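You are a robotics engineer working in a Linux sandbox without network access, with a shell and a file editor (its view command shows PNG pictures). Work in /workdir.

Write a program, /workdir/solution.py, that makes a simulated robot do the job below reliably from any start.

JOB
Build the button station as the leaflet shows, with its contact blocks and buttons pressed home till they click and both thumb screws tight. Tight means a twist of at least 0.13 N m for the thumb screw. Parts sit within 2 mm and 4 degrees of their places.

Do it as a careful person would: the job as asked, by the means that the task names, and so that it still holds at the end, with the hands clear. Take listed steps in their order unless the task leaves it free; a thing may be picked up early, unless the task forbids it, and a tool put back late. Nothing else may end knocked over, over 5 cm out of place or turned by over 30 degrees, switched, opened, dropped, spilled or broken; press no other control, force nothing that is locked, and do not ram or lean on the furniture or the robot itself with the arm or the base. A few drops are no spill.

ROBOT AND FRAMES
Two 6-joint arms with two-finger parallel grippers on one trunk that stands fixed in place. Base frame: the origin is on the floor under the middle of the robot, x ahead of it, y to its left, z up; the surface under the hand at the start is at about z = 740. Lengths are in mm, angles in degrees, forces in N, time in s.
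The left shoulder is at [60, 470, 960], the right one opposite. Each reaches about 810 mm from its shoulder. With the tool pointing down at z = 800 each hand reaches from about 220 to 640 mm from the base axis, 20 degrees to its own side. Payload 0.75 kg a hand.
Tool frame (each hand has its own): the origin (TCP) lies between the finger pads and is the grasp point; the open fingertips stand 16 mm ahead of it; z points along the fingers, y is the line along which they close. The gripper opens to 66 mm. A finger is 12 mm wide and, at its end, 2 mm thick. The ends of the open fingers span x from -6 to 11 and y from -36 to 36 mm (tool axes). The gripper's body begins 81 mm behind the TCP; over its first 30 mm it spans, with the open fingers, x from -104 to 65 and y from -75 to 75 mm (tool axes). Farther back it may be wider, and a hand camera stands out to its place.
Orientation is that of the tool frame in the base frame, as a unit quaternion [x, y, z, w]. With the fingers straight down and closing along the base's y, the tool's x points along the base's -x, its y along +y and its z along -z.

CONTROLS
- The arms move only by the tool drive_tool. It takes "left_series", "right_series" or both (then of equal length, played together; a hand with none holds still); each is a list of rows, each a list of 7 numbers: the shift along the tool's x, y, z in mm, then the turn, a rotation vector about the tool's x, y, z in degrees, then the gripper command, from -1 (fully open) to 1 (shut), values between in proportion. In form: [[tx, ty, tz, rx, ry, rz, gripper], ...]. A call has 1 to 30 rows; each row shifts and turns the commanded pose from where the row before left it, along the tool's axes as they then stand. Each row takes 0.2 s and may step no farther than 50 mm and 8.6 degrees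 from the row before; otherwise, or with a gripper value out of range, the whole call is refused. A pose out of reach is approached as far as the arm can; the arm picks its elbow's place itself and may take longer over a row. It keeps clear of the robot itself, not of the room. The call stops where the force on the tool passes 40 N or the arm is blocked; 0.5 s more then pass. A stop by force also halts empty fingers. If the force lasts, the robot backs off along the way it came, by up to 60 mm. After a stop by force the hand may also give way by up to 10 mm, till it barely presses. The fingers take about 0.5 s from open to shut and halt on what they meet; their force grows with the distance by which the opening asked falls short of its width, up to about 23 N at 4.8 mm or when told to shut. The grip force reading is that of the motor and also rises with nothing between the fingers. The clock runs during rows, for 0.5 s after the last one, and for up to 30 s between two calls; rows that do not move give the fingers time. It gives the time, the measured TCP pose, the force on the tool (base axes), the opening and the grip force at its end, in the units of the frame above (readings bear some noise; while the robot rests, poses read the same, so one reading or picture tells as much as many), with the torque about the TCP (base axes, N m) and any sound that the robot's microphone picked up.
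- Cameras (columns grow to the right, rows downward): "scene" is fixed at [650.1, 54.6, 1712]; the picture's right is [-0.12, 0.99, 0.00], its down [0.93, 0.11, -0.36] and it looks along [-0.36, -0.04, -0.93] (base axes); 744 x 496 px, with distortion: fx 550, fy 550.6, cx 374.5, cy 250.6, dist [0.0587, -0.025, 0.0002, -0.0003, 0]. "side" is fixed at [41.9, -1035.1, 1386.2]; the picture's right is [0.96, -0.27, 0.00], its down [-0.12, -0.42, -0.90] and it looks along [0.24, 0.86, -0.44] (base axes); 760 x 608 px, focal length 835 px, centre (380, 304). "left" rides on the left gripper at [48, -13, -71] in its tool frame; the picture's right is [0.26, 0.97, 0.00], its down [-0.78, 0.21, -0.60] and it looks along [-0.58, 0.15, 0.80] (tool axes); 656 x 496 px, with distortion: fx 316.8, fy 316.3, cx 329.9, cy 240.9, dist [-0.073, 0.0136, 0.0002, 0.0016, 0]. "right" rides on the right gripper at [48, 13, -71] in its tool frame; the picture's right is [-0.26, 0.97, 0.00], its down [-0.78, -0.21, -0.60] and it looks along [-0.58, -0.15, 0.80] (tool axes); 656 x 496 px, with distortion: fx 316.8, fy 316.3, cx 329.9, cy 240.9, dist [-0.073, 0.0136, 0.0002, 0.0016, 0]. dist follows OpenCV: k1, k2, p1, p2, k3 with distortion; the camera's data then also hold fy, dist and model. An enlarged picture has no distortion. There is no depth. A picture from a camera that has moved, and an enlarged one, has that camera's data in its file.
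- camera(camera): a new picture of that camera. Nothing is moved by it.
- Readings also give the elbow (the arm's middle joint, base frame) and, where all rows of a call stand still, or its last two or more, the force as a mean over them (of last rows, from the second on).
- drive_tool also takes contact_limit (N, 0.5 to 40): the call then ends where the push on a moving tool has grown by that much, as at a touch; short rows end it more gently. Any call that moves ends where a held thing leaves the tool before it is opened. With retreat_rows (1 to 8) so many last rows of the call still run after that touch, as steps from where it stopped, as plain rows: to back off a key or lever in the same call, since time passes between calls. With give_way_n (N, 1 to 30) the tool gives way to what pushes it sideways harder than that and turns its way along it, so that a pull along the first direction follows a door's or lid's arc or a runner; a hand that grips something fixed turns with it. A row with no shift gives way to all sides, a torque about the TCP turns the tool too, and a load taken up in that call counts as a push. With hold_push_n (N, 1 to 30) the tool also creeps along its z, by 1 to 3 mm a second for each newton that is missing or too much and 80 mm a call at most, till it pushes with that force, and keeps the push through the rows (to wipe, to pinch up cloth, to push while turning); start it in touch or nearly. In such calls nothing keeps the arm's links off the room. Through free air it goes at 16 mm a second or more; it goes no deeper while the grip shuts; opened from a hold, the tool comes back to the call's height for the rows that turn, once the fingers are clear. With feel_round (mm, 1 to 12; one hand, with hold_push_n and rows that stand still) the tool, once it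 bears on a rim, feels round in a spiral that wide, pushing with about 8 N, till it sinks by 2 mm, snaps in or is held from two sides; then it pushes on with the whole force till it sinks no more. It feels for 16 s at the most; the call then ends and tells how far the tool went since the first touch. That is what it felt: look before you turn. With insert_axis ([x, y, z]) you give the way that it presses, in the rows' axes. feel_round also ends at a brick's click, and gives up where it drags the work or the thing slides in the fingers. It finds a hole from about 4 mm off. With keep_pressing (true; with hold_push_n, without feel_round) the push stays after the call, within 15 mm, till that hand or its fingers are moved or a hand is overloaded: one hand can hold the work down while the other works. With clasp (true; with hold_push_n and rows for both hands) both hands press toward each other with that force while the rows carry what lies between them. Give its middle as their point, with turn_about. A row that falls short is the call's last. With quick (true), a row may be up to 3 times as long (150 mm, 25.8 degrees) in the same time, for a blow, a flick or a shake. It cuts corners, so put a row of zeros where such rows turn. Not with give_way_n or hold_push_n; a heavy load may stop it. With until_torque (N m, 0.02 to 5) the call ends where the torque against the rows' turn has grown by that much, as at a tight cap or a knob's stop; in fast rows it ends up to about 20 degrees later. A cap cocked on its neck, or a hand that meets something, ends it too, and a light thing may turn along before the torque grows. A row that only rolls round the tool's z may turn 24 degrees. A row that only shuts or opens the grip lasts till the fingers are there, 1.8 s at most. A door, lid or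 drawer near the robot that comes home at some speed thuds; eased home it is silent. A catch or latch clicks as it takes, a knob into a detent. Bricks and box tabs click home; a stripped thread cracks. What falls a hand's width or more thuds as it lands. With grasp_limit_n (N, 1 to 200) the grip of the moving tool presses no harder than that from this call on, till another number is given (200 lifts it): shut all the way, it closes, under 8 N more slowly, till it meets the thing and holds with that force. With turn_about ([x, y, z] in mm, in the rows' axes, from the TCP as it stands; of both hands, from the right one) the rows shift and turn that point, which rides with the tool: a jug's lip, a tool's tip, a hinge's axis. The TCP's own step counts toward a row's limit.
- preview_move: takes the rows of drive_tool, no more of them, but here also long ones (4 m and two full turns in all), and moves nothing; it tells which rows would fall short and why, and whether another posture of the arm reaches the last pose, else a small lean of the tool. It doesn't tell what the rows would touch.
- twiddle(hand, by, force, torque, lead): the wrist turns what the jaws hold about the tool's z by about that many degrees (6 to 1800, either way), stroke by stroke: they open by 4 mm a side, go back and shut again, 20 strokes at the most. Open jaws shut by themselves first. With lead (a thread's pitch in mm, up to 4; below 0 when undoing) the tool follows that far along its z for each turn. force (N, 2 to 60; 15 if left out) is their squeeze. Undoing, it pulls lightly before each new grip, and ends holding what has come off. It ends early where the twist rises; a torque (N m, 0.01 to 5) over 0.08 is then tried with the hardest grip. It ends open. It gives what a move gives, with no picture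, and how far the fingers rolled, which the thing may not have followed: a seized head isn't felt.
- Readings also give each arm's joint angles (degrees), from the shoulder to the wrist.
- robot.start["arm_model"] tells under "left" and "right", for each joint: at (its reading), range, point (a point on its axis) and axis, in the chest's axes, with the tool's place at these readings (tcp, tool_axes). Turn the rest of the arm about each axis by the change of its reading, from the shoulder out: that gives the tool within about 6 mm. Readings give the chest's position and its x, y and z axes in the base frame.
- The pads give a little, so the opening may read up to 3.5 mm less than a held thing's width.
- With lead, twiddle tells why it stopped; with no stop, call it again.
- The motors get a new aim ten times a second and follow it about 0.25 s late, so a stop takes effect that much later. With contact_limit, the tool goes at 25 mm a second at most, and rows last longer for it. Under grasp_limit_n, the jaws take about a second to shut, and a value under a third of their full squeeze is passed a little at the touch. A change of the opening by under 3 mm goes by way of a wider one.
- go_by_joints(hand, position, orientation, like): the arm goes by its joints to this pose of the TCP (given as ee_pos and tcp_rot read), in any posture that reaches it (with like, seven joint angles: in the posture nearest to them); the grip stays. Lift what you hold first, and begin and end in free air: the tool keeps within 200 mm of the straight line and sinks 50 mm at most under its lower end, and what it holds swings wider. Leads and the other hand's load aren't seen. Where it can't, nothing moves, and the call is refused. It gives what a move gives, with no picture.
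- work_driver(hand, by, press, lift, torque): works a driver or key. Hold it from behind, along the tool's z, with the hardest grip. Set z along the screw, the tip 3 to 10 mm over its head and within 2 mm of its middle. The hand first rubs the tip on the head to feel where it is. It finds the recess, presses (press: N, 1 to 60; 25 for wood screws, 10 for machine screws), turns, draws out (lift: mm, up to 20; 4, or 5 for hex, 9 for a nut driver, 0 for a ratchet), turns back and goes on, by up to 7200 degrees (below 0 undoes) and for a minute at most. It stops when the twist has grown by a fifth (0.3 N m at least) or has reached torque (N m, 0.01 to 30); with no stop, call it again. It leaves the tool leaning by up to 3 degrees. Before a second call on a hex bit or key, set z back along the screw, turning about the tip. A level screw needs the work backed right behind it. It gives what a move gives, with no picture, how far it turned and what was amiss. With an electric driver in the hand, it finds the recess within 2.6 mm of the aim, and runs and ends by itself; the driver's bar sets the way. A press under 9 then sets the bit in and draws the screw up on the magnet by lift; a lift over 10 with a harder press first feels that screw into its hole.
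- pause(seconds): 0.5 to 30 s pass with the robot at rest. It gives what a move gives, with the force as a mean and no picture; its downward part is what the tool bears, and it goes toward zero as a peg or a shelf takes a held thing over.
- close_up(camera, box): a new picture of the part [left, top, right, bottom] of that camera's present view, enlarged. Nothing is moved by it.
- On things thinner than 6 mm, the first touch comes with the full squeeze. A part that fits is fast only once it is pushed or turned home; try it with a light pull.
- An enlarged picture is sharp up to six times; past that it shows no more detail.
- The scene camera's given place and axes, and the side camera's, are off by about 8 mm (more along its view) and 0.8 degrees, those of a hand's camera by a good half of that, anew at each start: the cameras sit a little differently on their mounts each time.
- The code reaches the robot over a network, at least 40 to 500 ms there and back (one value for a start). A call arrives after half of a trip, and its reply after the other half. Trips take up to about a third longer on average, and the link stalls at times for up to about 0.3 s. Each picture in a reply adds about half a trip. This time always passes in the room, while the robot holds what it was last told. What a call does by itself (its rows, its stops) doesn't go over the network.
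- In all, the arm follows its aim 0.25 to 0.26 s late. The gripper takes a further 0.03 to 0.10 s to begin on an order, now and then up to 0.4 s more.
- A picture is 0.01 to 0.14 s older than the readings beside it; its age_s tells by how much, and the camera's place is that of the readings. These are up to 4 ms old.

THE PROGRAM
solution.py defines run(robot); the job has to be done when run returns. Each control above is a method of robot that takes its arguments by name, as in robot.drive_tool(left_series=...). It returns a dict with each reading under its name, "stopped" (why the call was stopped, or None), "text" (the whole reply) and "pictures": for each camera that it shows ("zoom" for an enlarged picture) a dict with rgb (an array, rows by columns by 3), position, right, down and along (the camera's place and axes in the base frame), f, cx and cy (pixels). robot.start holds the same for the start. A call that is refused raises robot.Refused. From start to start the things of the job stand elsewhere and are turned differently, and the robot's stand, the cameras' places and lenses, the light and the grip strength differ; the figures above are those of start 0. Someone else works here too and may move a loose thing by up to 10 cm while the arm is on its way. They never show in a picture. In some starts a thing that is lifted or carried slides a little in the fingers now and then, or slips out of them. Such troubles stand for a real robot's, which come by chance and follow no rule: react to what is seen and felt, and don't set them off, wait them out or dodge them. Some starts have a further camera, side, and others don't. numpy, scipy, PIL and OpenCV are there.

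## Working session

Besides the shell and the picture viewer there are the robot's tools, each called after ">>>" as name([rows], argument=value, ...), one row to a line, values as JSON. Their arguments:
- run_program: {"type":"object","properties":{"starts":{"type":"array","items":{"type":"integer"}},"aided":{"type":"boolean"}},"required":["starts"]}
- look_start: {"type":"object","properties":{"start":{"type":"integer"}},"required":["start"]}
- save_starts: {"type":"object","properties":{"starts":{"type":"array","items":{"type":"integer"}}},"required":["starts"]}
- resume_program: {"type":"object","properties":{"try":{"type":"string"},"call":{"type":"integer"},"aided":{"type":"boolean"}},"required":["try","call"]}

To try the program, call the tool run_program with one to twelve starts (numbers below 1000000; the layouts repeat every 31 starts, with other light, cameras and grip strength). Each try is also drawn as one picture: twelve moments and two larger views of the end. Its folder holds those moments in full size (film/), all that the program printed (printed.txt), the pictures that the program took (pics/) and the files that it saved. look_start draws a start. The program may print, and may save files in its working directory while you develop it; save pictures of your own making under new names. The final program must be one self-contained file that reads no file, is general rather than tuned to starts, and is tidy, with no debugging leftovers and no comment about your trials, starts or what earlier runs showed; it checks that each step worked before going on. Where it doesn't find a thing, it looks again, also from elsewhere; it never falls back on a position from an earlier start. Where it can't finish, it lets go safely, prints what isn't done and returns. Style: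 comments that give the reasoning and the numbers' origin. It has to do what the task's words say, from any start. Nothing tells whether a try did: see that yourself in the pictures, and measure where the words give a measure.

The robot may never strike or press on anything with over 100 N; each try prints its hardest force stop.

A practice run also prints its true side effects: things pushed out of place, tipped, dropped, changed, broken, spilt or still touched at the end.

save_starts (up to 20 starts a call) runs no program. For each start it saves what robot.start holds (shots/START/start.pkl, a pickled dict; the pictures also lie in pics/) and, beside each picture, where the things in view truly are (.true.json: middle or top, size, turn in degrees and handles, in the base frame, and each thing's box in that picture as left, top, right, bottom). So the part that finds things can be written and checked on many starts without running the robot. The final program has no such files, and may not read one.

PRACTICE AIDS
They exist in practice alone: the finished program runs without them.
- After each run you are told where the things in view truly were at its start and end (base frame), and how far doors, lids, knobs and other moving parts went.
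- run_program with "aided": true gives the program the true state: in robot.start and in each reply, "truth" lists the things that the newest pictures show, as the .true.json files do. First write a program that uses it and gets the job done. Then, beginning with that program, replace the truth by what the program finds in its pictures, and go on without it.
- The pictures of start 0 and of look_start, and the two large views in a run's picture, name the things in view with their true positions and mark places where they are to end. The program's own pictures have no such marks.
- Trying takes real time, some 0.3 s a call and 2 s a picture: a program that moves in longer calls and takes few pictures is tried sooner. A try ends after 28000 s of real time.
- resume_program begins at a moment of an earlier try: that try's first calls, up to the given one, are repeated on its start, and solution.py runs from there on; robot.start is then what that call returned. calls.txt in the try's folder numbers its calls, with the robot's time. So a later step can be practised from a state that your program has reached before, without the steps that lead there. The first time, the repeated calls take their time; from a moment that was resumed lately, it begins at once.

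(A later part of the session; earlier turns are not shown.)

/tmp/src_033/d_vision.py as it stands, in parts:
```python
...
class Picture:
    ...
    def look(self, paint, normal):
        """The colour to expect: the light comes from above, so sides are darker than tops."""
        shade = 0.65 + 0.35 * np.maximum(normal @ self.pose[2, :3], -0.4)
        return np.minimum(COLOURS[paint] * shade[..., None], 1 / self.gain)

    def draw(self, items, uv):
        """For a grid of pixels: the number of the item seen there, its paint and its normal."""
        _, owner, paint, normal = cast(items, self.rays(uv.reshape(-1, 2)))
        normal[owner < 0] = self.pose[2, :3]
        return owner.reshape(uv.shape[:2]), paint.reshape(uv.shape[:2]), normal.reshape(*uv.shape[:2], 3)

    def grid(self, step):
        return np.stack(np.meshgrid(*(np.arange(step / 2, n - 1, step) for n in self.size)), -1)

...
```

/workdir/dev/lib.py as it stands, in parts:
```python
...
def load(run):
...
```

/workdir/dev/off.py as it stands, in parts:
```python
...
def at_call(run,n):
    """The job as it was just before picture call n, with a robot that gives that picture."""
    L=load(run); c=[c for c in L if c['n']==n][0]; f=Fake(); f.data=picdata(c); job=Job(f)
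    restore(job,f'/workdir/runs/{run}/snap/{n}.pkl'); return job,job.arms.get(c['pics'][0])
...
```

```bash
cd /workdir; for r in 029 030 032 033; do echo $r: $(for d in runs/${r}_start*; do echo -n "$(basename $d | cut -c10-):$(grep -c 'TROUBLE.*cover' $d/log.txt) "; done); done; diff -r /tmp/src_032 src | grep -v '^[0-9]' | head -120
```

```text
029: 144:0
030: 133:0 147:0 149:0 151:0 153:0 154:0 156:0 166:0 167:0 168:0 169:0 176:0
032: 164:0 178:0 180:0 187:0 188:0 197:0 198:0 199:0 205:0 206:0 207:0 212:0
033: 217:0 218:0 220:1 222:0 223:6 225:1 227:3 236:4 237:13 238:0 241:4 244:0
diff -r /tmp/src_032/c_kit.py src/c_kit.py
> HALF_VIEW = np.array([0.95, 0.7])       # its half width and height over its focal length, less a margin
diff -r /tmp/src_032/d_vision.py src/d_vision.py
> def tint_and_shade(seen, expected):
>     """The squared difference in tint, and the logarithm of the ratio of brightness."""
>     seen, expected = seen + 0.06, expected + 0.06
>     a, b = seen.sum(-1, keepdims=True), expected.sum(-1, keepdims=True)
>     off, to_grey = seen / a - expected / b, 1 / 3 - expected / b
>     # Gloss makes a strong colour paler, by up to half the way to grey; that counts for less.
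>     strength = (to_grey ** 2).sum(-1) + 1e-6
>     paler = np.clip((off * to_grey).sum(-1) / strength, 0, 0.5)
>     return (off ** 2).sum(-1) - paler ** 2 * np.maximum(strength - 0.15 ** 2, 0), np.log(a / b)[..., 0]
> 
> 
<     seen, expected = seen + 0.06, expected + 0.06
<     a, b = seen.sum(-1, keepdims=True), expected.sum(-1, keepdims=True)
<     return ((seen / a - expected / b) ** 2).sum(-1) / 0.05 ** 2 + np.log(a / b)[..., 0] ** 2 / 0.33 ** 2
---
>     tint, shade = tint_and_shade(seen, expected)
>     return tint / 0.05 ** 2 + shade ** 2 / 0.33 ** 2
diff -r /tmp/src_032/e_world.py src/e_world.py
>     DRIFT, REACH = 0.002, (14, 7, 4, 3)
> 
>         self.looked = {}        # the readings at each hand's last picture
<             # The joints' errors change a little with posture and load.
<             self.loosen(self.JOINTS[picture.camera], np.full(6, 0.03))
---
>             # The joints' errors change with posture and load.
>             moved = norm(picture.q - self.looked.get(picture.camera, picture.q))
>             self.loosen(self.JOINTS[picture.camera], np.full(6, 0.03 + self.DRIFT * min(moved, 150)))
>             self.looked[picture.camera] = picture.q
<         (fit.search() if search else fit).refine((12, 8, 5, 3) if search else (7, 4, 3))
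---
>         (fit.search() if search else fit).refine((12, 8, 5, 3) if search else self.REACH)
diff -r /tmp/src_032/f_find.py src/f_find.py
< def tint_and_shade(seen, expected):
<     """The squared difference in tint, and the logarithm of the ratio of brightness."""
<     seen, expected = seen + 0.06, expected + 0.06
<     a, b = seen.sum(-1, keepdims=True), expected.sum(-1, keepdims=True)
<     return ((seen / a - expected / b) ** 2).sum(-1), np.log(a / b)[..., 0]
< 
< 
diff -r /tmp/src_032/g_plan.py src/g_plan.py
<     def cost(self, side, tools, widths, spare=0):
---
>     def cost(self, side, tools, widths, final=False):
<         spare: by how many degrees more the elbow is to stay bent, for corrections.
---
>         final: the part goes into the station there, so the elbow keeps some bend for corrections.
<         cost = strain(inverse(side, tools) - offsets - spare * np.eye(6)[2])
---
>         cost = strain(inverse(side, tools) - offsets - 12 * final * np.eye(6)[2])
>         if final and self.kind is SCREW:
>             # The screw's own hole is half hidden; it is placed by the others, as seen from 40 mm higher.
>             holes = [[0, y, COVER_TOP - 40] for y in (*SLOT_Y.values(), *SCREW_Y)]
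>             seen = apply_all(inv(tools @ MOUNT[side]), apply(self.world.station(), holes))
>             cost += 0.8 * (np.abs(seen[..., :2]) > seen[..., 2:] * HALF_VIEW).any(-1).sum(-1)
<     def table(self, poses, slant, spare=0):
---
>     def table(self, poses, slant, final=False):
<             costs[p, hand, g, s] = (self.cost(side, spun[p, s] @ self.grasps[g], self.widths[g], spare)
---
>             costs[p, hand, g, s] = (self.cost(side, spun[p, s] @ self.grasps[g], self.widths[g], final)
<         table, spin = self.table(poses, 0.55, 12)
---
>         table, spin = self.table(poses, 0.55, final=True)
diff -r /tmp/src_032/h_arm.py src/h_arm.py
<         """Free poses from which to look at a part, the one most like the grasp first.
---
>         """Up to three free poses from which to look at a part, the one most like the grasp first.
<         return found
---
> 
>         def way(T):
>             return middle - (T @ sight)[:3, 3]
> 
>         def effort(T):
>             # From above, a white button hardly stands out from the table; a slant shows its stem.
>             return norm(self.joints(T) - self.joints(views[-1])) + 200 * (angle(way(T), -Z) < 35)
> 
>         views = found[:1]
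>         while found and len(views) < 3:
>             found = [T for T in found if angle(way(T), way(views[-1])) > 25]
>             views += sorted(found, key=effort)[:1]
>         return views
diff -r /tmp/src_032/i_job.py src/i_job.py
<         for view in arm.overlook(part, take)[:2]:
---
>         for view in arm.overlook(part, take):
```

```bash
cd /workdir; awk -F'[][]' '$2>=108 && $2<=204' runs/033_start236/log.txt | cut -c1-230 | head -90
```

```text
[108] MOVE cover   left final 3.1 w 58 tilt 15 15 at [532.  72. 781.]  cpu 85
[110] learn left  0.6079086362736458 sup 0.61 n 568 chi 12.2 moved [ 0.1  0.1 -1.  -0.1 -0.4 -0.4] board [454.7  68.   -0.3  -0.4   0.    0.2] 0.4s
[110] found cover [('cover', 2503, 0.88, 1), ('cover', 2477, 0.88, 1)] [-2.4  0.8  0.2]
[110] MOVE cover checked  left final 3.0 w 58 tilt 14 15 at [530.  73. 782.]  cpu 87
[114] take off [ 1.4 -1.8 -2.  -0.1 -0.6 -0.1]
[115] take off [-1.   0.   2.5 -0.8 -1.  -0.1]
[118] learn left  0.6245579896920687 sup 0.62 n 175 chi 2.4 moved [ 0.6 -0.2 -2.4  0.2 -0.2  0.1] board [454.8  67.9  -0.2  -0.4   0.    0.2] 0.4s
[118] aim [  2.7  -0.5 -12.5] [12.8  0.   1.6  0.  -0.  -1.7 -0.6] sup 0.82
[120] learn left  0.7220402511517362 sup 0.72 n 183 chi 3.5 moved [-1.2  0.4 -2.1  0.2  0.  -0.2] board [454.8  67.9  -0.2  -0.4   0.    0.2] 0.3s
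[120] aim [-0.8 -0.2 -0.8] [ 0.7  0.   0.   0.   0.2  0.  -0.2] sup 0.83
[121] entered cover  e [ 0.  -0.3  0.7  0.   0.1 -0.6] z 5.1
[122] learn left  0.6321990703639867 sup 0.63 n 177 chi 2.0 moved [-0.8  0.3  0.1 -0.   0.  -0.1] board [454.7  67.9  -0.2  -0.4   0.    0.2] 0.4s
[122] TROUBLE the cover has missed its place 
[126] MOVE cover  held left final 5.5 w 58.7 tilt 14 14 at [397.  74. 844.]  cpu 90
[128] learn left  0.7496172262784091 sup 0.75 n 143 chi 4.6 moved [ 0.9  0.  -0.7 -0.  -0.   0.1] board [454.7  67.9  -0.2  -0.4   0.    0.2] 0.2s
[128] aim [ 3.3 -0.  -9.2] [ 9.8  0.   1.2  0.  -0.8 -1.7  0.7] sup 0.82
[130] learn left  0.7398132111067834 sup 0.74 n 183 chi 2.6 moved [-0.9  0.4 -2.1  0.2  0.  -0.2] board [454.7  67.9  -0.2  -0.4   0.    0.2] 0.2s
[130] aim [-1.9  1.4 -6.4] [ 6.9  0.   0.9  0.   0.3 -0.  -0.4] sup 0.85
[132] learn left  0.7406480559939231 sup 0.74 n 186 chi 3.5 moved [-0.9  0.5 -2.   0.1  0.  -0.2] board [454.7  67.9  -0.2  -0.4   0.    0.2] 0.2s
[132] aim [ 0.3 -0.1 -1.8] [ 1.   0.   0.   0.  -0.1 -0.3  0.1] sup 0.84
[133] entered cover  e [-0.  -0.9  0.5  0.1  0.4 -0.7] z 9.1
[134] learn left  0.6294183438940802 sup 0.63 n 169 chi 5.3 moved [-1.2  0.3  0.4 -0.  -0.  -0.1] board [454.6  67.9  -0.2  -0.3   0.    0.2] 0.4s
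[134] TROUBLE the cover has missed its place 
[138] MOVE cover  held left final 5.9 w 58.7 tilt 15 15 at [400.  73. 849.]  cpu 94
[140] learn left  0.7890036275211624 sup 0.79 n 144 chi 6.2 moved [ 1.2  0.  -0.5 -0.1  0.   0.2] board [454.6  68.   -0.2  -0.3   0.    0.2] 0.4s
[140] aim [ 3.7 -1.2 -9.3] [10.1  0.   1.1  0.  -0.5 -1.9  0.3] sup 0.84
[142] learn left  0.7695519803906993 sup 0.77 n 175 chi 2.1 moved [-0.6  0.3 -1.9  0.1  0.  -0.1] board [454.6  67.9  -0.2  -0.3   0.    0.2] 0.3s
[142] aim [-2.3  1.4 -6.2] [ 6.7  0.   0.8  0.   0.5  0.1 -0.5] sup 0.85
[144] learn left  0.76974930738077 sup 0.77 n 176 chi 2.0 moved [-0.8  0.3 -1.9  0.2 -0.  -0.1] board [454.5  67.9  -0.2  -0.3   0.    0.2] 0.3s
[144] aim [-0.9  0.5 -2. ] [ 0.3  0.   0.   0.   0.2  0.1 -0.3] sup 0.85
[145] entered cover  e [-0.1 -1.4  0.6  0.  -0.2 -0.4] z 12.5
[146] learn left  0.6398652532555912 sup 0.64 n 157 chi 8.9 moved [-1.5  0.4  0.5 -0.  -0.1 -0.1] board [454.5  68.   -0.2  -0.3   0.    0.2] 0.4s
[146] TROUBLE the cover has missed its place 
[150] MOVE cover  held left final 7.5 w 58.7 tilt 17 17 at [400.  72. 851.]  cpu 99
[152] learn left  0.7633968215220285 sup 0.76 n 177 chi 8.1 moved [ 1.   0.1 -0.7 -0.   0.1  0. ] board [454.5  67.9  -0.2  -0.3   0.    0.2] 0.3s
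[152] aim [  3.8   0.9 -11.5] [12.2  0.   1.5  0.  -0.8 -1.8  0.1] sup 0.84
[154] learn left  0.8346604544188975 sup 0.83 n 170 chi 1.8 moved [-0.2  0.2 -1.6  0.1 -0.  -0. ] board [454.5  67.9  -0.2  -0.3  -0.    0.2] 0.2s
[154] aim [-0.9  1.4 -9.7] [ 9.9 -0.7  1.2  0.   2.7 -0.3 -2.3] sup 0.85
[156] learn left  0.7795563330564296 sup 0.78 n 163 chi 1.9 moved [-0.8  0.2 -1.5  0.1 -0.  -0.1] board [454.4  67.9  -0.1  -0.3  -0.    0.2] 0.3s
[156] aim [-2.4  0.5 -2.3] [ 1.7  0.   0.   0.   0.6  0.4 -0.6] sup 0.84
[158] learn left  0.8010741148335487 sup 0.80 n 160 chi 1.4 moved [-0.6  0.2 -1.5  0.1 -0.  -0.1] board [454.4  67.9  -0.1  -0.3  -0.    0.3] 0.3s
[158] aim [-3.   0.8 -3.7] [ 1.9  0.   0.   0.   0.7  0.4 -0.6] sup 0.84
[160] learn left  0.8178451977319312 sup 0.82 n 162 chi 1.2 moved [-0.5  0.2 -1.3  0.1 -0.  -0.1] board [454.4  67.9  -0.1  -0.3  -0.    0.3] 0.3s
[160] aim [-3.1  1.  -5.1] [ 1.6  0.   0.   0.   0.8  0.4 -0.9] sup 0.85
[162] learn left  0.8274795403520077 sup 0.83 n 166 chi 1.2 moved [-0.4  0.2 -1.3  0.1  0.  -0.1] board [454.4  67.9  -0.1  -0.3  -0.    0.3] 0.3s
[162] aim [-1.3  1.1 -6.8] [ 9.3  0.4 -0.   2.   0.9 -2.7 -2.2] sup 0.85
[164] learn left  0.8577114375376297 sup 0.86 n 153 chi 1.8 moved [-0.1  0.2 -1.   0.1  0.  -0.1] board [454.4  67.9  -0.1  -0.3  -0.    0.3] 0.2s
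[164] aim [-3.7  3.  -5.8] [ 7.5  0.   0.8  0.   0.4  0.8 -0.8] sup 0.84
[166] learn left  0.8722039751106548 sup 0.87 n 158 chi 1.0 moved [-0.1  0.2 -1.   0.1  0.  -0. ] board [454.4  67.9  -0.1  -0.3  -0.    0.3] 0.3s
[166] aim [-2.4  2.4 -7. ] [ 7.8  0.   1.   0.   0.1  0.2 -0.3] sup 0.84
[168] learn left  0.8779368113756673 sup 0.88 n 156 chi 1.5 moved [ 0.   0.2 -0.9  0.   0.  -0. ] board [454.3  67.9  -0.1  -0.3  -0.    0.3] 0.3s
[168] aim [-2.8  2.7 -7.4] [ 8.3  0.   1.   0.   0.1  0.3 -0.2] sup 0.83
[170] learn left  0.8842147008332573 sup 0.88 n 153 chi 1.3 moved [-0.4  0.2 -0.7  0.   0.  -0.1] board [454.3  67.9  -0.1  -0.3  -0.    0.3] 0.4s
[170] aim [-3.5  3.3 -6.8] [ 8.3  0.   1.   0.  -0.1  0.5  0.1] sup 0.82
[171] TROUBLE the left hand could not be lined up 
[175] MOVE cover  held left stage 11.2 w 58.5 tilt 22 19 at [390.  78. 865.] ([476.0, 42.0], 0) cpu 109
[177] learn left  0.0 sup 0.10 n 482 chi 10.1 moved [0. 0. 0. 0. 0. 0.] board [454.3  67.9  -0.1  -0.3  -0.    0.3] 0.5s
[178] learn left  0.0 sup 0.09 n 481 chi 9.4 moved [-0. -0.  0. -0. -0.  0.] board [454.3  67.9  -0.1  -0.3  -0.    0.3] 0.4s
[178] learn left  0.0 sup 0.14 n 514 chi 3.9 moved [-0. -0.  0. -0. -0.  0.] board [454.3  67.9  -0.1  -0.3  -0.    0.3] 1.3s
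[182] MOVE cover   left final 1.4 w 58 tilt 12 10 at [476.  47. 785.]  cpu 112
[184] learn left  0.0 sup 0.21 n 834 chi 89.2 moved [ 0.  0.  0.  0. -0.  0.] board [454.3  67.9  -0.1  -0.3  -0.    0.3] 0.5s
[185] learn left  0.0 sup 0.21 n 836 chi 89.1 moved [ 0.  0.  0.  0.  0. -0.] board [454.3  67.9  -0.1  -0.3  -0.    0.3] 0.5s
[185] learn left  0.0 sup 0.24 n 817 chi 36.4 moved [ 0.  0.  0.  0.  0. -0.] board [454.3  67.9  -0.1  -0.3  -0.    0.3] 1.3s
[185] found cover [('cover', 2404, 0.78, 1), ('cover', 1979, 0.34, 15)] [ 4.3 -3.3 23.2]
[185] MOVE cover checked  left final 1.3 w 58 tilt 11 10 at [480.  44. 808.]  cpu 116
[189] take off [-0.7 -0.1  1.4 -1.4 -1.1  0.1]
[192] learn left  0.5120371047599404 sup 0.51 n 315 chi 3.0 moved [-1.2  0.8 -3.3  0.4 -0.2 -0.1] board [453.7  67.9   0.   -0.3  -0.    0.3] 0.5s
[192] aim [-29.2  -5.  -43.6] [53.8  1.8  2.3  5.4  4.5 -6.2 -2.6] sup 0.79
[193] TROUBLE the left hand could not be lined up 
[196] MOVE cover  held left final 5.2 w 60.3 tilt 17 13 at [409.  86. 872.]  cpu 117
[198] learn left  0.0 sup 0.06 n 189 chi 1.3 moved [-0.  0.  0.  0.  0.  0.] board [453.7  67.9   0.   -0.3  -0.    0.3] 0.4s
[199] learn left  0.0 sup 0.10 n 153 chi 3.5 moved [ 0.  0.  0.  0.  0. -0.] board [453.7  67.9   0.   -0.3  -0.    0.3] 0.4s
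[199] learn left  0.0 sup 0.24 n 191 chi 1.8 moved [ 0.  0.  0.  0.  0. -0.] board [453.7  67.9   0.   -0.3  -0.    0.3] 1.1s
[199] TROUBLE the picture does not show both the cover and its place 
[203] TROUBLE min() iterable argument is empty Traceback (most recent call last):
```

```bash
cd /workdir; cat dev/kf.py; cat dev/off.py; cat src/d_vision.py
```

```text
# usage: kf.py drift reach runs...: replays a run's hand pictures up to the buttons with its own filter
exec(open('/workdir/dev/sv.py').read().split("if __name__")[0])
World.DRIFT=float(sys.argv[1]); World.REACH=eval(sys.argv[2]); rows=[]
for run in sys.argv[3:]:
    L=load(run); lines=open(f'/workdir/runs/{run}/log.txt').read().splitlines(); num=lambda l:int(l[1:l.index(']')])
    n0=num([l for l in lines if 'SURVEY' in l][0]); aims={num(l) for l in lines if '] aim ' in l}; founds={num(l):l for l in lines if '] found ' in l}
    f=Fake(); job=Job(f); w=job.world; state=None; held=None; streak=0
    for c in L[n0+1:]:
        if c['call']!='camera' or c['pics'][0] not in SIDE: continue
        n=c['n']; restore(job,f'/workdir/runs/{run}/snap/{n}.pkl'); f.data=picdata(c); arm=job.arms[c['pics'][0]]
        if state: w.x,w.P=state
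        if held and held is not arm.part: w.loosen(World.BOARD,[1,1,.2]); w.loosen(World.BASE,[.3,.3,.15])
        streak=streak+1 if held is arm.part else 0; held=arm.part
        if not held and n not in founds and streak>1 or held and streak>5: continue
        tr=c['r']['truth']; B=boardpose(c,L); corr=B@inv(w.board())
        pic=job.inspect(arm) if held else arm.look(); state=w.x,w.P; sup=w.last_fit.support
        st=[t for t in tr if t['name']=='station cover']
        if held and n in aims and w.cover.done and st:
            corr=pose(rot(Z*(st[0]['yaw']+90)),[*st[0]['centre'][:2],748.6])@inv(w.station())
            v=versus(w,held.kind,held.colour,pic.tool@inv(arm.hold),tr,corr)
            if v: rows.append((run,n,'screw' if held.kind is SCREW else 'button',sup,v[0]))
        elif n in founds and 'cover' not in founds[n]:
            part=[p for p in w.parts if p.name in founds[n]][0]
            F=[s for s in identify(w,pic,part.centre,[part.kind],w.fixed()+w.loose(but=part),14,(part.colour,part.pose)) if s.plain and s.support>.33]
            v=F and versus(w,part.kind,part.colour,F[0].pose,tr,B@inv(w.board()))
            if v: rows.append((run,n,'look',sup,v[0]))
        else: rows.append((run,n,'other',sup,np.zeros(3)))
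for k in ('screw','button','look','other'):
    e=np.array([norm(r[4][:2]) for r in rows if r[2]==k]); print(sys.argv[1:3],k,len(e),'xy',np.percentile(e,[50,75,90,100]).round(1),'sup',np.percentile([r[3] for r in rows if r[2]==k],[0,10,50]).round(2))
print({run[-3:]:round(float(np.mean([norm(r[4][:2]) for r in rows if r[2]=='screw' and r[0]==run])),1) for run in sys.argv[3:]},flush=True)
exec(open('/workdir/dev/lib.py').read())
class Fake:
    n=0
    start={f'{s}_{k}':v for s in SIDE for k,v in (('joint angles',[0.]*7),('finger_gap',66),('torque',[0,0,0]))}
    def camera(self,camera): return {'pictures':{camera:self.data}}
os.chdir('/tmp'); exec(open('/workdir/dev/devkit.py').read()); os.chdir('/workdir')
def log(*a): print(*a)
def filedata(f):
    d=json.load(open(f[:-4]+'.json')); d['rgb']=cv2.imread(f)[:,:,::-1]; return d
def at_call(run,n):
    """The job as it was just before picture call n, with a robot that gives that picture."""
    L=load(run); c=[c for c in L if c['n']==n][0]; f=Fake(); f.data=picdata(c); job=Job(f)
    restore(job,f'/workdir/runs/{run}/snap/{n}.pkl'); return job,job.arms.get(c['pics'][0])
def crop(fit,scale=3,half=110):
    im=draw(fit,0,scale); c=(np.median(fit.detail[1],0)*scale).astype(int); h=half*scale
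    im=cv2.copyMakeBorder(im,h,h,h,h,0); return im[c[1]:c[1]+2*h,c[0]:c[0]+2*h]


# ----------------------------------------------------------------------------------------------
# Pictures, and fitting the shapes' edges to them
# ----------------------------------------------------------------------------------------------

class Picture:
    """A picture without distortion, its colours scaled by the camera's gain."""

    def __init__(self, data, gain=None):
        self.f, self.c = float(data["f"]), np.array([data["cx"], data["cy"]]) - 0.5
        self.told = pose(np.column_stack([data["right"], data["down"], data["along"]]),
                         data["position"])
        self.told[:3, :3] = Rotation.from_matrix(self.told[:3, :3]).as_matrix()
        self.pose = self.told
        rgb = np.asarray(data["rgb"], np.float32) / 255
        self.size = np.array(rgb.shape[1::-1])
        self.valid = np.ones(rgb.shape[:2], np.uint8)
        if "dist" in data:
            K = np.array([[self.f, 0, self.c[0]], [0, self.f, self.c[1]], [0, 0, 1]])
            lens = K * [[1, 1, 1], [1, data.get("fy", self.f) / self.f, 1], [1, 1, 1]]
            maps = cv2.initUndistortRectifyMap(lens, np.asarray(data["dist"], float), None, K,
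                                               tuple(self.size.tolist()), cv2.CV_32FC1)
            rgb = cv2.remap(rgb, *maps, cv2.INTER_CUBIC, borderMode=cv2.BORDER_REPLICATE)
            self.valid = cv2.remap(self.valid, *maps, cv2.INTER_NEAREST)
        self.raw = np.maximum(rgb, 0)
        self.set_gain(np.ones(3) if gain is None else gain)

    def set_gain(self, gain):
        self.gain = gain
        self.rgb = cv2.GaussianBlur(self.raw / gain.astype(np.float32), (0, 0), 0.7)

    def project(self, points):
        return points[..., :2] / np.maximum(points[..., 2:], 1.0) * self.f + self.c

    def pixel(self, points):
        return self.project(apply(inv(self.pose), points))

    def rays(self, uv):
        return np.concatenate([(uv - self.c) / self.f, np.ones_like(uv[..., :1])], -1)

    def contains(self, uv, margin=3):
        return np.all((uv > margin) & (uv < self.size - 1 - margin), -1)

    def at(self, uv, image=None):
        """Colours at pixel positions (rows by columns by 2)."""
        return cv2.remap(self.rgb if image is None else image, uv.astype(np.float32), None,
                         cv2.INTER_LINEAR, borderMode=cv2.BORDER_REPLICATE)

    def look(self, paint, normal):
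        """The colour to expect: the light comes from above, so sides are darker than tops."""
        shade = 0.65 + 0.35 * np.maximum(normal @ self.pose[2, :3], -0.4)
        return np.minimum(COLOURS[paint] * shade[..., None], 1 / self.gain)

    def draw(self, items, uv):
        """For a grid of pixels: the number of the item seen there, its paint and its normal."""
        _, owner, paint, normal = cast(items, self.rays(uv.reshape(-1, 2)))
        normal[owner < 0] = self.pose[2, :3]
        return owner.reshape(uv.shape[:2]), paint.reshape(uv.shape[:2]), normal.reshape(*uv.shape[:2], 3)

    def grid(self, step):
        return np.stack(np.meshgrid(*(np.arange(step / 2, n - 1, step) for n in self.size)), -1)

    def on_level(self, uv, z):
        """Where the rays through these pixels meet the height z; far off if they never do."""
        ways = self.rays(uv) @ self.pose[:3, :3].T
        return self.pose[:3, 3] + ways * (z - self.pose[2, 3]) / np.minimum(ways[..., 2:], -0.02)


def tint_and_shade(seen, expected):
    """The squared difference in tint, and the logarithm of the ratio of brightness."""
    seen, expected = seen + 0.06, expected + 0.06
    a, b = seen.sum(-1, keepdims=True), expected.sum(-1, keepdims=True)
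    off, to_grey = seen / a - expected / b, 1 / 3 - expected / b
    # Gloss makes a strong colour paler, by up to half the way to grey; that counts for less.
    strength = (to_grey ** 2).sum(-1) + 1e-6
    paler = np.clip((off * to_grey).sum(-1) / strength, 0, 0.5)
    return (off ** 2).sum(-1) - paler ** 2 * np.maximum(strength - 0.15 ** 2, 0), np.log(a / b)[..., 0]


def mismatch(seen, expected):
    """How unlike two colours are, in squared standard deviations.

    Shade changes brightness by a third or so, but hardly the shares of red, green and blue.
    """
    tint, shade = tint_and_shade(seen, expected)
    return tint / 0.05 ** 2 + shade ** 2 / 0.33 ** 2


class Edges:
    """Points on the visible edges of some items, with the colours expected on either side."""

    def __init__(self, picture, items, used, spacing):
        owners, local, ways = [], [], []
        for k in used:
            meshes, T = items[k]
            eye = inv(T)[:3, 3]
            for m in meshes:
                facing = ((eye - m.points[m.faces[:, 0]]) * m.normals).sum(1) > 0
                a, b = facing[m.edges[:, 2]], facing[m.edges[:, 3]]
                e = m.edges[(a != b) | (a & m.sharp)]
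                p, way = m.points[e[:, 0]], m.points[e[:, 1]] - m.points[e[:, 0]]
                ends = apply(T, np.stack([p, p + way]))
                reach = np.maximum(ends[..., 2].mean(0), 60)
                length = norm(np.cross(unit(ends.mean(0)), ends[1] - ends[0]), axis=1)
                # Spread the points evenly along the edges laid end to end.
                run = np.r_[0, np.cumsum(length * picture.f / reach)]
                s = np.arange(spacing / 2, run[-1], spacing)
                i = np.searchsorted(run, s) - 1
                local.append(p[i] + way[i] * ((s - run[i]) / np.diff(run)[i])[:, None])
                ways.append(unit(way[i]))
                owners.append(np.full(len(i), k))
        self.owner, self.local = np.concatenate(owners), np.vstack(local)
        points = self.points(items)
        uv = picture.project(points)
        way = unit(picture.project(self.points(items, np.vstack(ways) * 0.1)) - uv)
        keep = np.flatnonzero(picture.contains(uv, 5) & (points[:, 2] > 15))
        uv, z, across = uv[keep], points[keep, 2], way[keep, ::-1] * [1, -1]
        probes = np.vstack([uv - 1.8 * across, uv + 1.8 * across])
        depth, owner, paint, normal = cast(items, picture.rays(probes))
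        normal[owner < 0] = picture.pose[2, :3]
        sides = picture.look(paint, normal).reshape(2, -1, 3)
        depth, owner = depth.reshape(2, -1), owner.reshape(2, -1)
        # An edge is hidden if something else is nearer on one side, or its own item on both.
        nearer = depth < z - 1.5 - 4 * z / picture.f
        hidden = nearer.all(0) | (nearer & (owner != self.owner[keep])).any(0)
        step = sides[1] - sides[0]
        good = ~hidden & (norm(step, axis=1) > 0.12)
        # Which of two faces of one paint is the lighter depends on shadows.
        self.either = ((paint[:len(z)] == paint[len(z):]) & (owner[0] == owner[1]))[good]
        self.owner, self.local = self.owner[keep][good], self.local[keep][good]
        self.across, self.sides, self.step = across[good], sides[:, good], step[good]
        self.picture, self.depth = picture, z[good]

    def points(self, items, offset=0):
        T = np.array([item[1] for item in items])[self.owner]
        return np.einsum("nij,nj->ni", T[:, :3, :3], self.local + offset) + T[:, :3, 3]

    def pixels(self, items):
        return self.picture.project(self.points(items))

    def match(self, uv, reach, tolerance):
        """Search across each edge for the step in colour; gives its offset and a weight."""
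        s = np.arange(-reach - 4, reach + 5)
        line = uv[:, None] + s[:, None] * self.across[:, None]
        beside = self.across[:, None, ::-1] * [1.5, -1.5]
        colour = sum(self.picture.at(line + k * beside) for k in (-1, 0, 1)) / 3
        slope = np.einsum("nsc,nc->ns", colour[:, 2:] - colour[:, :-2], unit(self.step))
        slope = np.where(self.either[:, None], np.maximum(slope, -0.7 * slope), slope)
        before, here, after = slope[:, 2:-4], slope[:, 3:-3], slope[:, 4:-2]
        # The hand's shadow may dim both sides alike, to less than half.
        a, b = colour[:, 1:-7], colour[:, 7:-1]
        dim = np.clip((a + b).sum(-1) / self.sides.sum((0, 2))[:, None], 0.45, 1)[..., None]
        unlike = mismatch(a, dim * self.sides[0][:, None]) + mismatch(b, dim * self.sides[1][:, None])
        strength = np.clip(here / (0.2 * dim[..., 0] * norm(self.step, axis=1)[:, None] + 0.015), 0, 1)
        quality = strength ** 2 / (1 + (unlike / tolerance) ** 2) * ((here >= before) & (here > after))
        quality *= self.picture.contains(line[:, 4:-4])
        merit = quality * np.sqrt(np.abs(here)) * np.exp(-(s[4:-4] / reach) ** 2)
        i, best = np.arange(len(uv)), merit.argmax(1)
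        a, b, c = before[i, best], here[i, best], after[i, best]
        return s[4:-4][best] + 0.5 * (c - a) / np.maximum(2 * b - a - c, 1e-6), quality[i, best]


class Fit:
    """Finds n numbers x so that the items of place(x) line up with the pictures.

    place(x) gives for each picture a list of (meshes, pose in the camera's frame). The first
    `used` of them are fitted and the others only hide them or lie behind. x is scaled so that 1 is
    what each number may well be off by; that keeps what a picture cannot tell near its guess.
    """

    def __init__(self, pictures, place, n, used=1, spacing=7, tolerance=7):
        self.pictures, self.place, self.used, self.spacing = pictures, place, used, spacing
        self.tolerance = tolerance      # of the colours' mismatch
        self.x = np.zeros(n)
        self.support, self.count, self.information = 0.0, 0, np.eye(n)

    def edges(self, spacing):
        return [Edges(p, items, range(self.used), spacing)
                for p, items in zip(self.pictures, self.place(self.x))]

    def linear(self, edges):
        """Where the edge points show, and how they move with x."""
        def pixels(x):
            return np.vstack([e.pixels(items) for e, items in zip(edges, self.place(x))])
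        uv = pixels(self.x)
        return uv, np.stack([pixels(self.x + 0.01 * d) - uv for d in np.eye(len(self.x))], 2) * 100

    def search(self, rounds=5, tries=600):
        """For a poor guess: try many x on blurred gradients, narrowing round the best ones."""
        rng = np.random.default_rng(0)
        picture, spread = self.pictures[0], np.eye(len(self.x))
        for _ in range(rounds):
            e = self.edges(self.spacing * 2)[0]
            if len(e.owner) < 8:
                break
            uv, J = self.linear([e])
            pick = rng.permutation(len(uv))[:220]
            steps = rng.multivariate_normal(0 * self.x, spread, tries)
            moves = np.einsum("nik,tk->tni", J[pick], steps)
            blur = float(np.clip(0.25 * moves.std(), 1.0, 6.0))
            soft = cv2.GaussianBlur(picture.rgb, (0, 0), blur)
            spots = uv[pick] + moves
            a, b = (picture.at(spots + k * 1.3 * blur * e.across[pick], soft) for k in (-1, 1))
            agree = np.clip(((b - a) * e.step[pick]).sum(-1) / (e.step[pick] ** 2).sum(-1), -0.1, 0.5)
            unlike = mismatch(a, e.sides[0, pick]) + mismatch(b, e.sides[1, pick])
            score = (agree / (1 + unlike / 10) * picture.contains(spots)).mean(1)
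            score *= np.exp(-0.01 * ((self.x + steps) ** 2).sum(1))
            best = steps[np.argsort(-score)[:tries // 25]]
            self.x = self.x + best[:5].mean(0)
            spread = np.cov(best.T) + 0.1 * spread
        return self

    def refine(self, reaches=(10, 5, 3)):
        """Robust least squares on the edges found within a shrinking reach (pixels)."""
        for reach in reaches:
            edges = [e for e in self.edges(self.spacing)]
            self.count = sum(len(e.owner) for e in edges)
            if self.count < 6:
                self.support = 0.0
                break
            uv, J = self.linear(edges)
            parts = np.split(uv, np.cumsum([len(e.owner) for e in edges])[:-1])
            found = [e.match(p, reach, self.tolerance) for e, p in zip(edges, parts) if len(p)]
            offset, quality = (np.concatenate(v) for v in zip(*found))
            A = np.einsum("ni,nik->nk", np.vstack([e.across for e in edges]), J)
            # An edge is good to half a pixel, and the shapes to a fifth of a millimetre.
            sigma = np.concatenate([np.hypot(0.5, 0.2 * e.picture.f / e.depth) for e in edges])
            step = 0 * self.x
            for width in np.geomspace(reach, 1.5, 6):
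                miss = offset - A @ step
                weight = quality / (1 + (miss / np.maximum(width, 1.5 * sigma)) ** 2) ** 2
                # Neighbouring points err alike, so each counts for a quarter only.
                W = A.T * (0.25 * weight / sigma ** 2)
                self.information = W @ A + np.eye(len(step))
                step = np.linalg.solve(self.information, W @ offset - self.x)
            self.x = self.x + step
            self.support = float(weight.mean())
            self.detail = edges, uv + J @ step, offset - A @ step, weight
        return self
```

```bash
cd /workdir; export OMP_NUM_THREADS=1; sed -n 1,40p dev/sv.py | cut -c1-260; cat dev/lib.py | cut -c1-220; python - <<'EOF'
exec(open('/workdir/dev/lib.py').read())
L=load('033_start236')
for n in (110,118,120,122,130,134,146,160,170,177):
    c=[c for c in L if c['n']==n][0]
    print(n,[(t['name'],t['centre'],t.get('yaw'),t.get('tilt')) for t in c['r']['truth'] if 'station' in t['name']])
EOF
```

```text
# usage: sv.py runs...: replays each run's first survey and close looks, and compares with the truth
exec(open('/workdir/dev/off.py').read())
def log(*a): pass
def truth_kind(t):
    n=t['name']
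    return (BLOCK,n.split()[0]) if 'block' in n else (MUSHROOM,'red') if n=='red button' else (BUTTON,n.split()[0]) if 'button' in n and 'station' not in n else (SCREW,'black') if 'screw' in n else (COVER,'cover') if 'cover' in n else None
def versus(w,kind,colour,T,truth,corr):
    mid=apply(corr@T,(kind.points.min(0)+kind.points.max(0))/2)
    c=[t for t in truth if truth_kind(t)==(kind,colour)]
    if not c: return None
    t=min(c,key=lambda t:norm(mid-t['centre'])); return (mid-t['centre']),tiltof(T)-t['tilt'],t['tilt']
if __name__=='__main__':
  for run in sys.argv[1:]:
    L=load(run); lines=open(f'/workdir/runs/{run}/log.txt').read().splitlines(); num=lambda l:int(l[1:l.index(']')])
    n=num([l for l in lines if 'SURVEY' in l][0]); job,_=at_call(run,n-7); w=job.world; t0=time.time()
    corr=boardpose(L[n],L)@inv(w.board()); truth=[t for c in L[n-8:n+1] for t in c['r'].get('truth',[])]
    share_out(w,[w.develop('scene',picdata(c)) for c in L[n-7:n+1]],[p for p in w.parts if p.kind is not COVER]); out=[]
    for p in w.parts:
        v=p.pose is not None and versus(w,p.kind,p.colour,p.pose,truth,corr)
        if not v or norm(v[0][:2])>9 or abs(v[0][2])>3.5 or abs(v[1])>10: out.append((p.name,v and (v[0].round().tolist(),round(v[1]),v[2])))
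    print(run,'survey',out,round(time.time()-t0)); errs=[]
    for l in lines[:int(os.environ.get("CLOSE",9999))]:
        if '] found ' not in l: continue
        n=num(l); job,arm=at_call(run,n); w=job.world; part=[p for p in w.parts if p.name in l][0]
        corr=boardpose(L[n],L)@inv(w.board()); pic=arm.look()
        F=[f for f in identify(w,pic,part.centre,[part.kind],w.fixed()+w.loose(but=part),14,(part.colour,part.pose)) if f.plain and f.colour==part.colour]
        v=F and versus(w,part.kind,part.colour,F[0].pose,L[n]['r']['truth'],corr)
        if v: errs.append(np.r_[v[0],v[1]])
        if not v or norm(v[0][:2])>4 or abs(v[0][2])>2 or abs(v[1])>6: print('   ',n,part.name,v and (v[0].round(1).tolist(),round(v[1]),v[2]))
    print('   rms',np.sqrt((np.array(errs)**2).mean(0)),flush=True)
import glob, pickle, time, sys, os, json
for _f in sorted(glob.glob('/workdir/src/[a-z]_*.py')):
    exec(compile(open(_f).read(), _f, 'exec'))
np.set_printoptions(precision=2, suppress=True, linewidth=170)
def draw(fit, k=0, scale=1):
    edges, uv, miss, w = fit.detail
    o = sum(len(e.owner) for e in edges[:k]); e = edges[k]; n = len(e.owner)
    im = (np.clip(e.picture.rgb, 0, 1) * 255).astype(np.uint8)[:, :, ::-1].copy()
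    im = cv2.resize(im, None, fx=scale, fy=scale, interpolation=cv2.INTER_CUBIC)
    for p, m, ww, a in zip(uv[o:o+n], miss[o:o+n], w[o:o+n], e.across):
        c = (0, 255, 0) if ww > .4 else (0, 255, 255) if ww > .1 else (0, 0, 255)
        P = ((p + .5) * scale - .5) * 16
        cv2.circle(im, tuple(int(v) for v in P), 14, c, -1, cv2.LINE_AA, 4)
    return im
def grid(ims, cols, name='/workdir/view/a.png', sc=1):
    h = max(i.shape[0] for i in ims); w = max(i.shape[1] for i in ims)
    S = np.zeros(((len(ims) + cols - 1) // cols * h, cols * w, 3), np.uint8)
    for k, im in enumerate(ims):
        S[k // cols * h:k // cols * h + im.shape[0], k % cols * w:k % cols * w + im.shape[1]] = im
    if sc != 1: S = cv2.resize(S, None, fx=sc, fy=sc, interpolation=cv2.INTER_AREA if sc < 1 else cv2.INTER_CUBIC)
    cv2.imwrite(name, S)
def bgr(rgb): return (np.clip(rgb, 0, 1) * 255).astype(np.uint8)[:, :, ::-1].copy()
def load(run):
    L=[json.loads(l) for l in open(f'/workdir/runs/{run}/calls.jsonl')]
    last=L[0]['r']
    for c in L:
        if 'clock' in c['r']: last=c['r']
        c['read']=last; c['run']=run
    files=sorted((f for f in glob.glob(f'/workdir/runs/{run}/pics/*.json') if not os.path.basename(f).startswith('000') and 'true' not in f),key=lambda f:int(os.path.basename(f).split('_')[0]))
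    cs=[c for c in L[1:] if c['pics']]
    for c,f in zip(cs,files[max(0,len(files)-len(cs)):]): c['file']=f[:-5]
    return L
def picdata(c,cam=None):
    cam=cam or c['pics'][0]
    b=c.get('file') or f"/workdir/runs/{c['run']}/pics/000_{cam}"
    d=json.load(open(b+'.json')); d['rgb']=cv2.imread(b+'.png')[:,:,::-1]
    return d
def jq(r,side): return np.array(r[side+'_joint angles'])[[0,1,3,4,5,6]]
def rp(r,side): return pose(Rotation.from_quat(r[side+'_tcp_rot']).as_matrix(),r[side+'_ee_pos'])
def sources(meshes, local):
    """for each local point: global vertex ids and t of the nearest edge"""
    off=np.cumsum([0]+[len(m.points) for m in meshes]); V=np.vstack([m.points for m in meshes])
    E=np.vstack([m.edges[:,:2]+o for m,o in zip(meshes,off)])
    a=V[E[:,0]].astype('f'); d=(V[E[:,1]]-V[E[:,0]]).astype('f'); loc=local.astype('f')
    t=np.clip((loc@d.T-(a*d).sum(1))/(d*d).sum(1),0,1)
    dist=sum((loc[:,None,k]-a[None,:,k]-t*d[None,:,k])**2 for k in range(3))
    i=dist.argmin(1)
    return E[i,0],E[i,1],t[np.arange(len(i)),i]
def dims_step(fits, make, D, keys, item=0, prior=1.0):
    """one Gauss-Newton step on the dimensions; fits are refined Fits"""
    M=make(D); V=np.vstack([m.points for m in M])
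    dV=[(np.vstack([m.points for m in make({**D,k:D[k]+.01})])-V)/.01 for k in keys]
    H=np.eye(len(keys))/prior**2; g=np.zeros(len(keys))
    for f in fits:
        edges,uv,miss,w=f.detail
        _,J=f.linear(edges); items=f.place(f.x)
        A=np.einsum('ni,nik->nk',np.vstack([e.across for e in edges]),J)
        Bs=[]
        for e,it in zip(edges,items):
            i0,i1,t=sources(M,e.local); p0=e.pixels(it); own=(np.isin(e.owner,item))[:,None]
            Bs.append(np.stack([((e.picture.project(e.points(it,own*.01*(d[i0]*(1-t[:,None])+d[i1]*t[:,None])))-p0)*e.across).sum(1)/.01 for d in dV],1))
        Bm=np.vstack(Bs)
        sigma=np.concatenate([np.hypot(0.5,0.2*e.picture.f/e.depth) for e in edges]); W=.25*w/sigma**2
        Haa=A.T*W@A+np.eye(A.shape[1]); Hab=A.T*W@Bm; ga=A.T*W@miss-f.x
        H+=Bm.T*W@Bm-Hab.T@np.linalg.solve(Haa,Hab); g+=Bm.T*W@miss-Hab.T@np.linalg.solve(Haa,ga)
    s=np.linalg.solve(H,g); sd=np.sqrt(np.diag(inv(H)))
    print(' '.join(f'{k}={D[k]+a:.2f}({b:.2f})' for k,a,b in zip(keys,s,sd)))
    return {**D,**{k:D[k]+a for k,a in zip(keys,s)}}
def survey(p, items, step=9):
    u,v=np.meshgrid(np.arange(4,p.size[0]-4,step),np.arange(4,p.size[1]-4,step)); uv=np.stack([u,v],-1).astype(float)
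    d,o,pa,n=cast(items,p.rays(uv.reshape(-1,2)))
    return p.at(uv,p.raw).reshape(-1,3),o,pa,n
def mat_gain(p,items):
    c,o,pa,n=survey(p,items); m=(o>=0)&(pa==MATERIALS.index('mat')); c=c[m]
    c=c[(c[:,2]>1.2*c[:,0])&(c[:,2]>.22)]
    return np.median(c,0)/PAINT['mat'] if len(c)>50 else None
def boardpose(c,L):
    for d in L[:c['n']+1][::-1]:
        for t in d['r'].get('truth',[]):
            if t['name']=='station kit board': return pose(rot([0,0,t['yaw']+90]),[*t['centre'][:2],0])
def dims_multi(fits, make, D, keys, prior=1.0):
    """make(D) gives one mesh list per fitted item"""
    def verts(D): return [np.vstack([m.points for m in M]) for M in make(D)]
    MM=make(D); V=verts(D); dV=[[(a-b)/.01 for a,b in zip(verts({**D,k:D[k]+.01}),V)] for k in keys]
    H=np.eye(len(keys))/prior**2; g=np.zeros(len(keys))
    for f in fits:
        edges,uv,miss,w=f.detail
        _,J=f.linear(edges); items=f.place(f.x)
        A=np.einsum('ni,nik->nk',np.vstack([e.across for e in edges]),J)
        Bs=[]
        for e,it in zip(edges,items):
            if not len(e.owner): continue
            off=np.zeros((len(keys),len(e.owner),3))
            for k,M in enumerate(MM):
                m=e.owner==k
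                if m.any():
                    i0,i1,t=sources(M,e.local[m])
                    for j,d in enumerate(dV): off[j,m]=d[k][i0]*(1-t[:,None])+d[k][i1]*t[:,None]
            p0=e.pixels(it)
            Bs.append(np.stack([((e.picture.project(e.points(it,.01*o))-p0)*e.across).sum(1)/.01 for o in off],1))
        Bm=np.vstack(Bs)
        sigma=np.concatenate([np.hypot(0.5,0.2*e.picture.f/e.depth) for e in edges]); W=.25*w/sigma**2
        Haa=A.T*W@A+np.eye(A.shape[1]); Hab=A.T*W@Bm; ga=A.T*W@miss-f.x
        H+=Bm.T*W@Bm-Hab.T@np.linalg.solve(Haa,Hab); g+=Bm.T*W@miss-Hab.T@np.linalg.solve(Haa,ga)
    s=np.linalg.solve(H,g); sd=np.sqrt(np.diag(inv(H)))
    print(' '.join(f'{k}={D[k]+a:.2f}({b:.2f})' for k,a,b in zip(keys,s,sd)))
    return {**D,**{k:D[k]+a for k,a in zip(keys,s)}}
110 [('station cover', [529.0, 70.0, 767.0], -90.0, 0), ('station kit board', [454.0, 70.0, 767.0], -90.0, 0), ('station base', [394.0, 80.0, 760.0], -90.0, 0), ('button station leaflet', [780.0, 132.0, 873.0], -80.0, 0)]
118 [('station cover', [387.0, 78.0, 815.0], -90.0, 7), ('station base', [394.0, 80.0, 760.0], -90.0, 0), ('station kit board', [454.0, 70.0, 767.0], -90.0, 0), ('button station leaflet', [780.0, 132.0, 873.0], -80.0, 0)]
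120 [('station cover', [388.0, 78.0, 801.0], -90.0, 7), ('station base', [394.0, 80.0, 760.0], -90.0, 0), ('station kit board', [454.0, 70.0, 767.0], -90.0, 0), ('button station leaflet', [780.0, 132.0, 873.0], -80.0, 0)]
122 [('station cover', [395.0, 70.0, 783.0], -90.0, 1), ('station base', [395.0, 80.0, 760.0], -90.0, 0), ('station kit board', [454.0, 70.0, 767.0], -90.0, 0), ('button station leaflet', [780.0, 132.0, 873.0], -80.0, 0)]
130 [('station cover', [388.0, 76.0, 802.0], -90.0, 6), ('station base', [395.0, 79.0, 760.0], -90.0, 0), ('station kit board', [454.0, 70.0, 767.0], -90.0, 0), ('button station leaflet', [780.0, 132.0, 873.0], -80.0, 0)]
134 [('station cover', [396.0, 70.0, 783.0], -90.0, 0), ('station base', [395.0, 79.0, 760.0], -90.0, 0), ('station kit board', [454.0, 70.0, 767.0], -90.0, 0), ('button station leaflet', [780.0, 132.0, 873.0], -80.0, 0)]
146 [('station cover', [395.0, 69.0, 783.0], -90.0, 0), ('station base', [395.0, 79.0, 760.0], -90.0, 0), ('station kit board', [454.0, 70.0, 767.0], -90.0, 0), ('button station leaflet', [780.0, 132.0, 873.0], -80.0, 0)]
160 [('station cover', [386.0, 79.0, 788.0], -90.0, 5), ('station base', [395.0, 79.0, 760.0], -90.0, 0), ('station kit board', [454.0, 70.0, 767.0], -90.0, 0), ('button station leaflet', [780.0, 132.0, 873.0], -80.0, 0)]
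170 [('station cover', [383.0, 77.0, 788.0], -90.0, 6), ('station base', [395.0, 79.0, 760.0], -90.0, 0), ('station kit board', [455.0, 70.0, 767.0], -90.0, 0), ('button station leaflet', [780.0, 132.0, 873.0], -80.0, 0)]
177 [('station cover', [464.0, 51.0, 767.0], -90.0, 0), ('station kit board', [455.0, 70.0, 767.0], -90.0, 0), ('station base', [395.0, 79.0, 760.0], -90.0, 0), ('button station leaflet', [780.0, 132.0, 873.0], -80.0, 0)]
```

```bash
cd /workdir; export OMP_NUM_THREADS=1; cat > dev/cv.py <<'EOF'
exec(open('/workdir/dev/sv.py').read().split("if __name__")[0])
ims=[]
for a in sys.argv[1:]:
    run,n=a.split(':'); run=run.replace('_','_start'); job,arm=at_call(run,int(n)); pic=arm.look(); ims.append(draw(job.world.last_fit,0,1.4))
grid(ims,2)
EOF
python dev/cv.py 033_236:118 033_236:120 033_236:122 033_236:146
```

```text
(no output)
```

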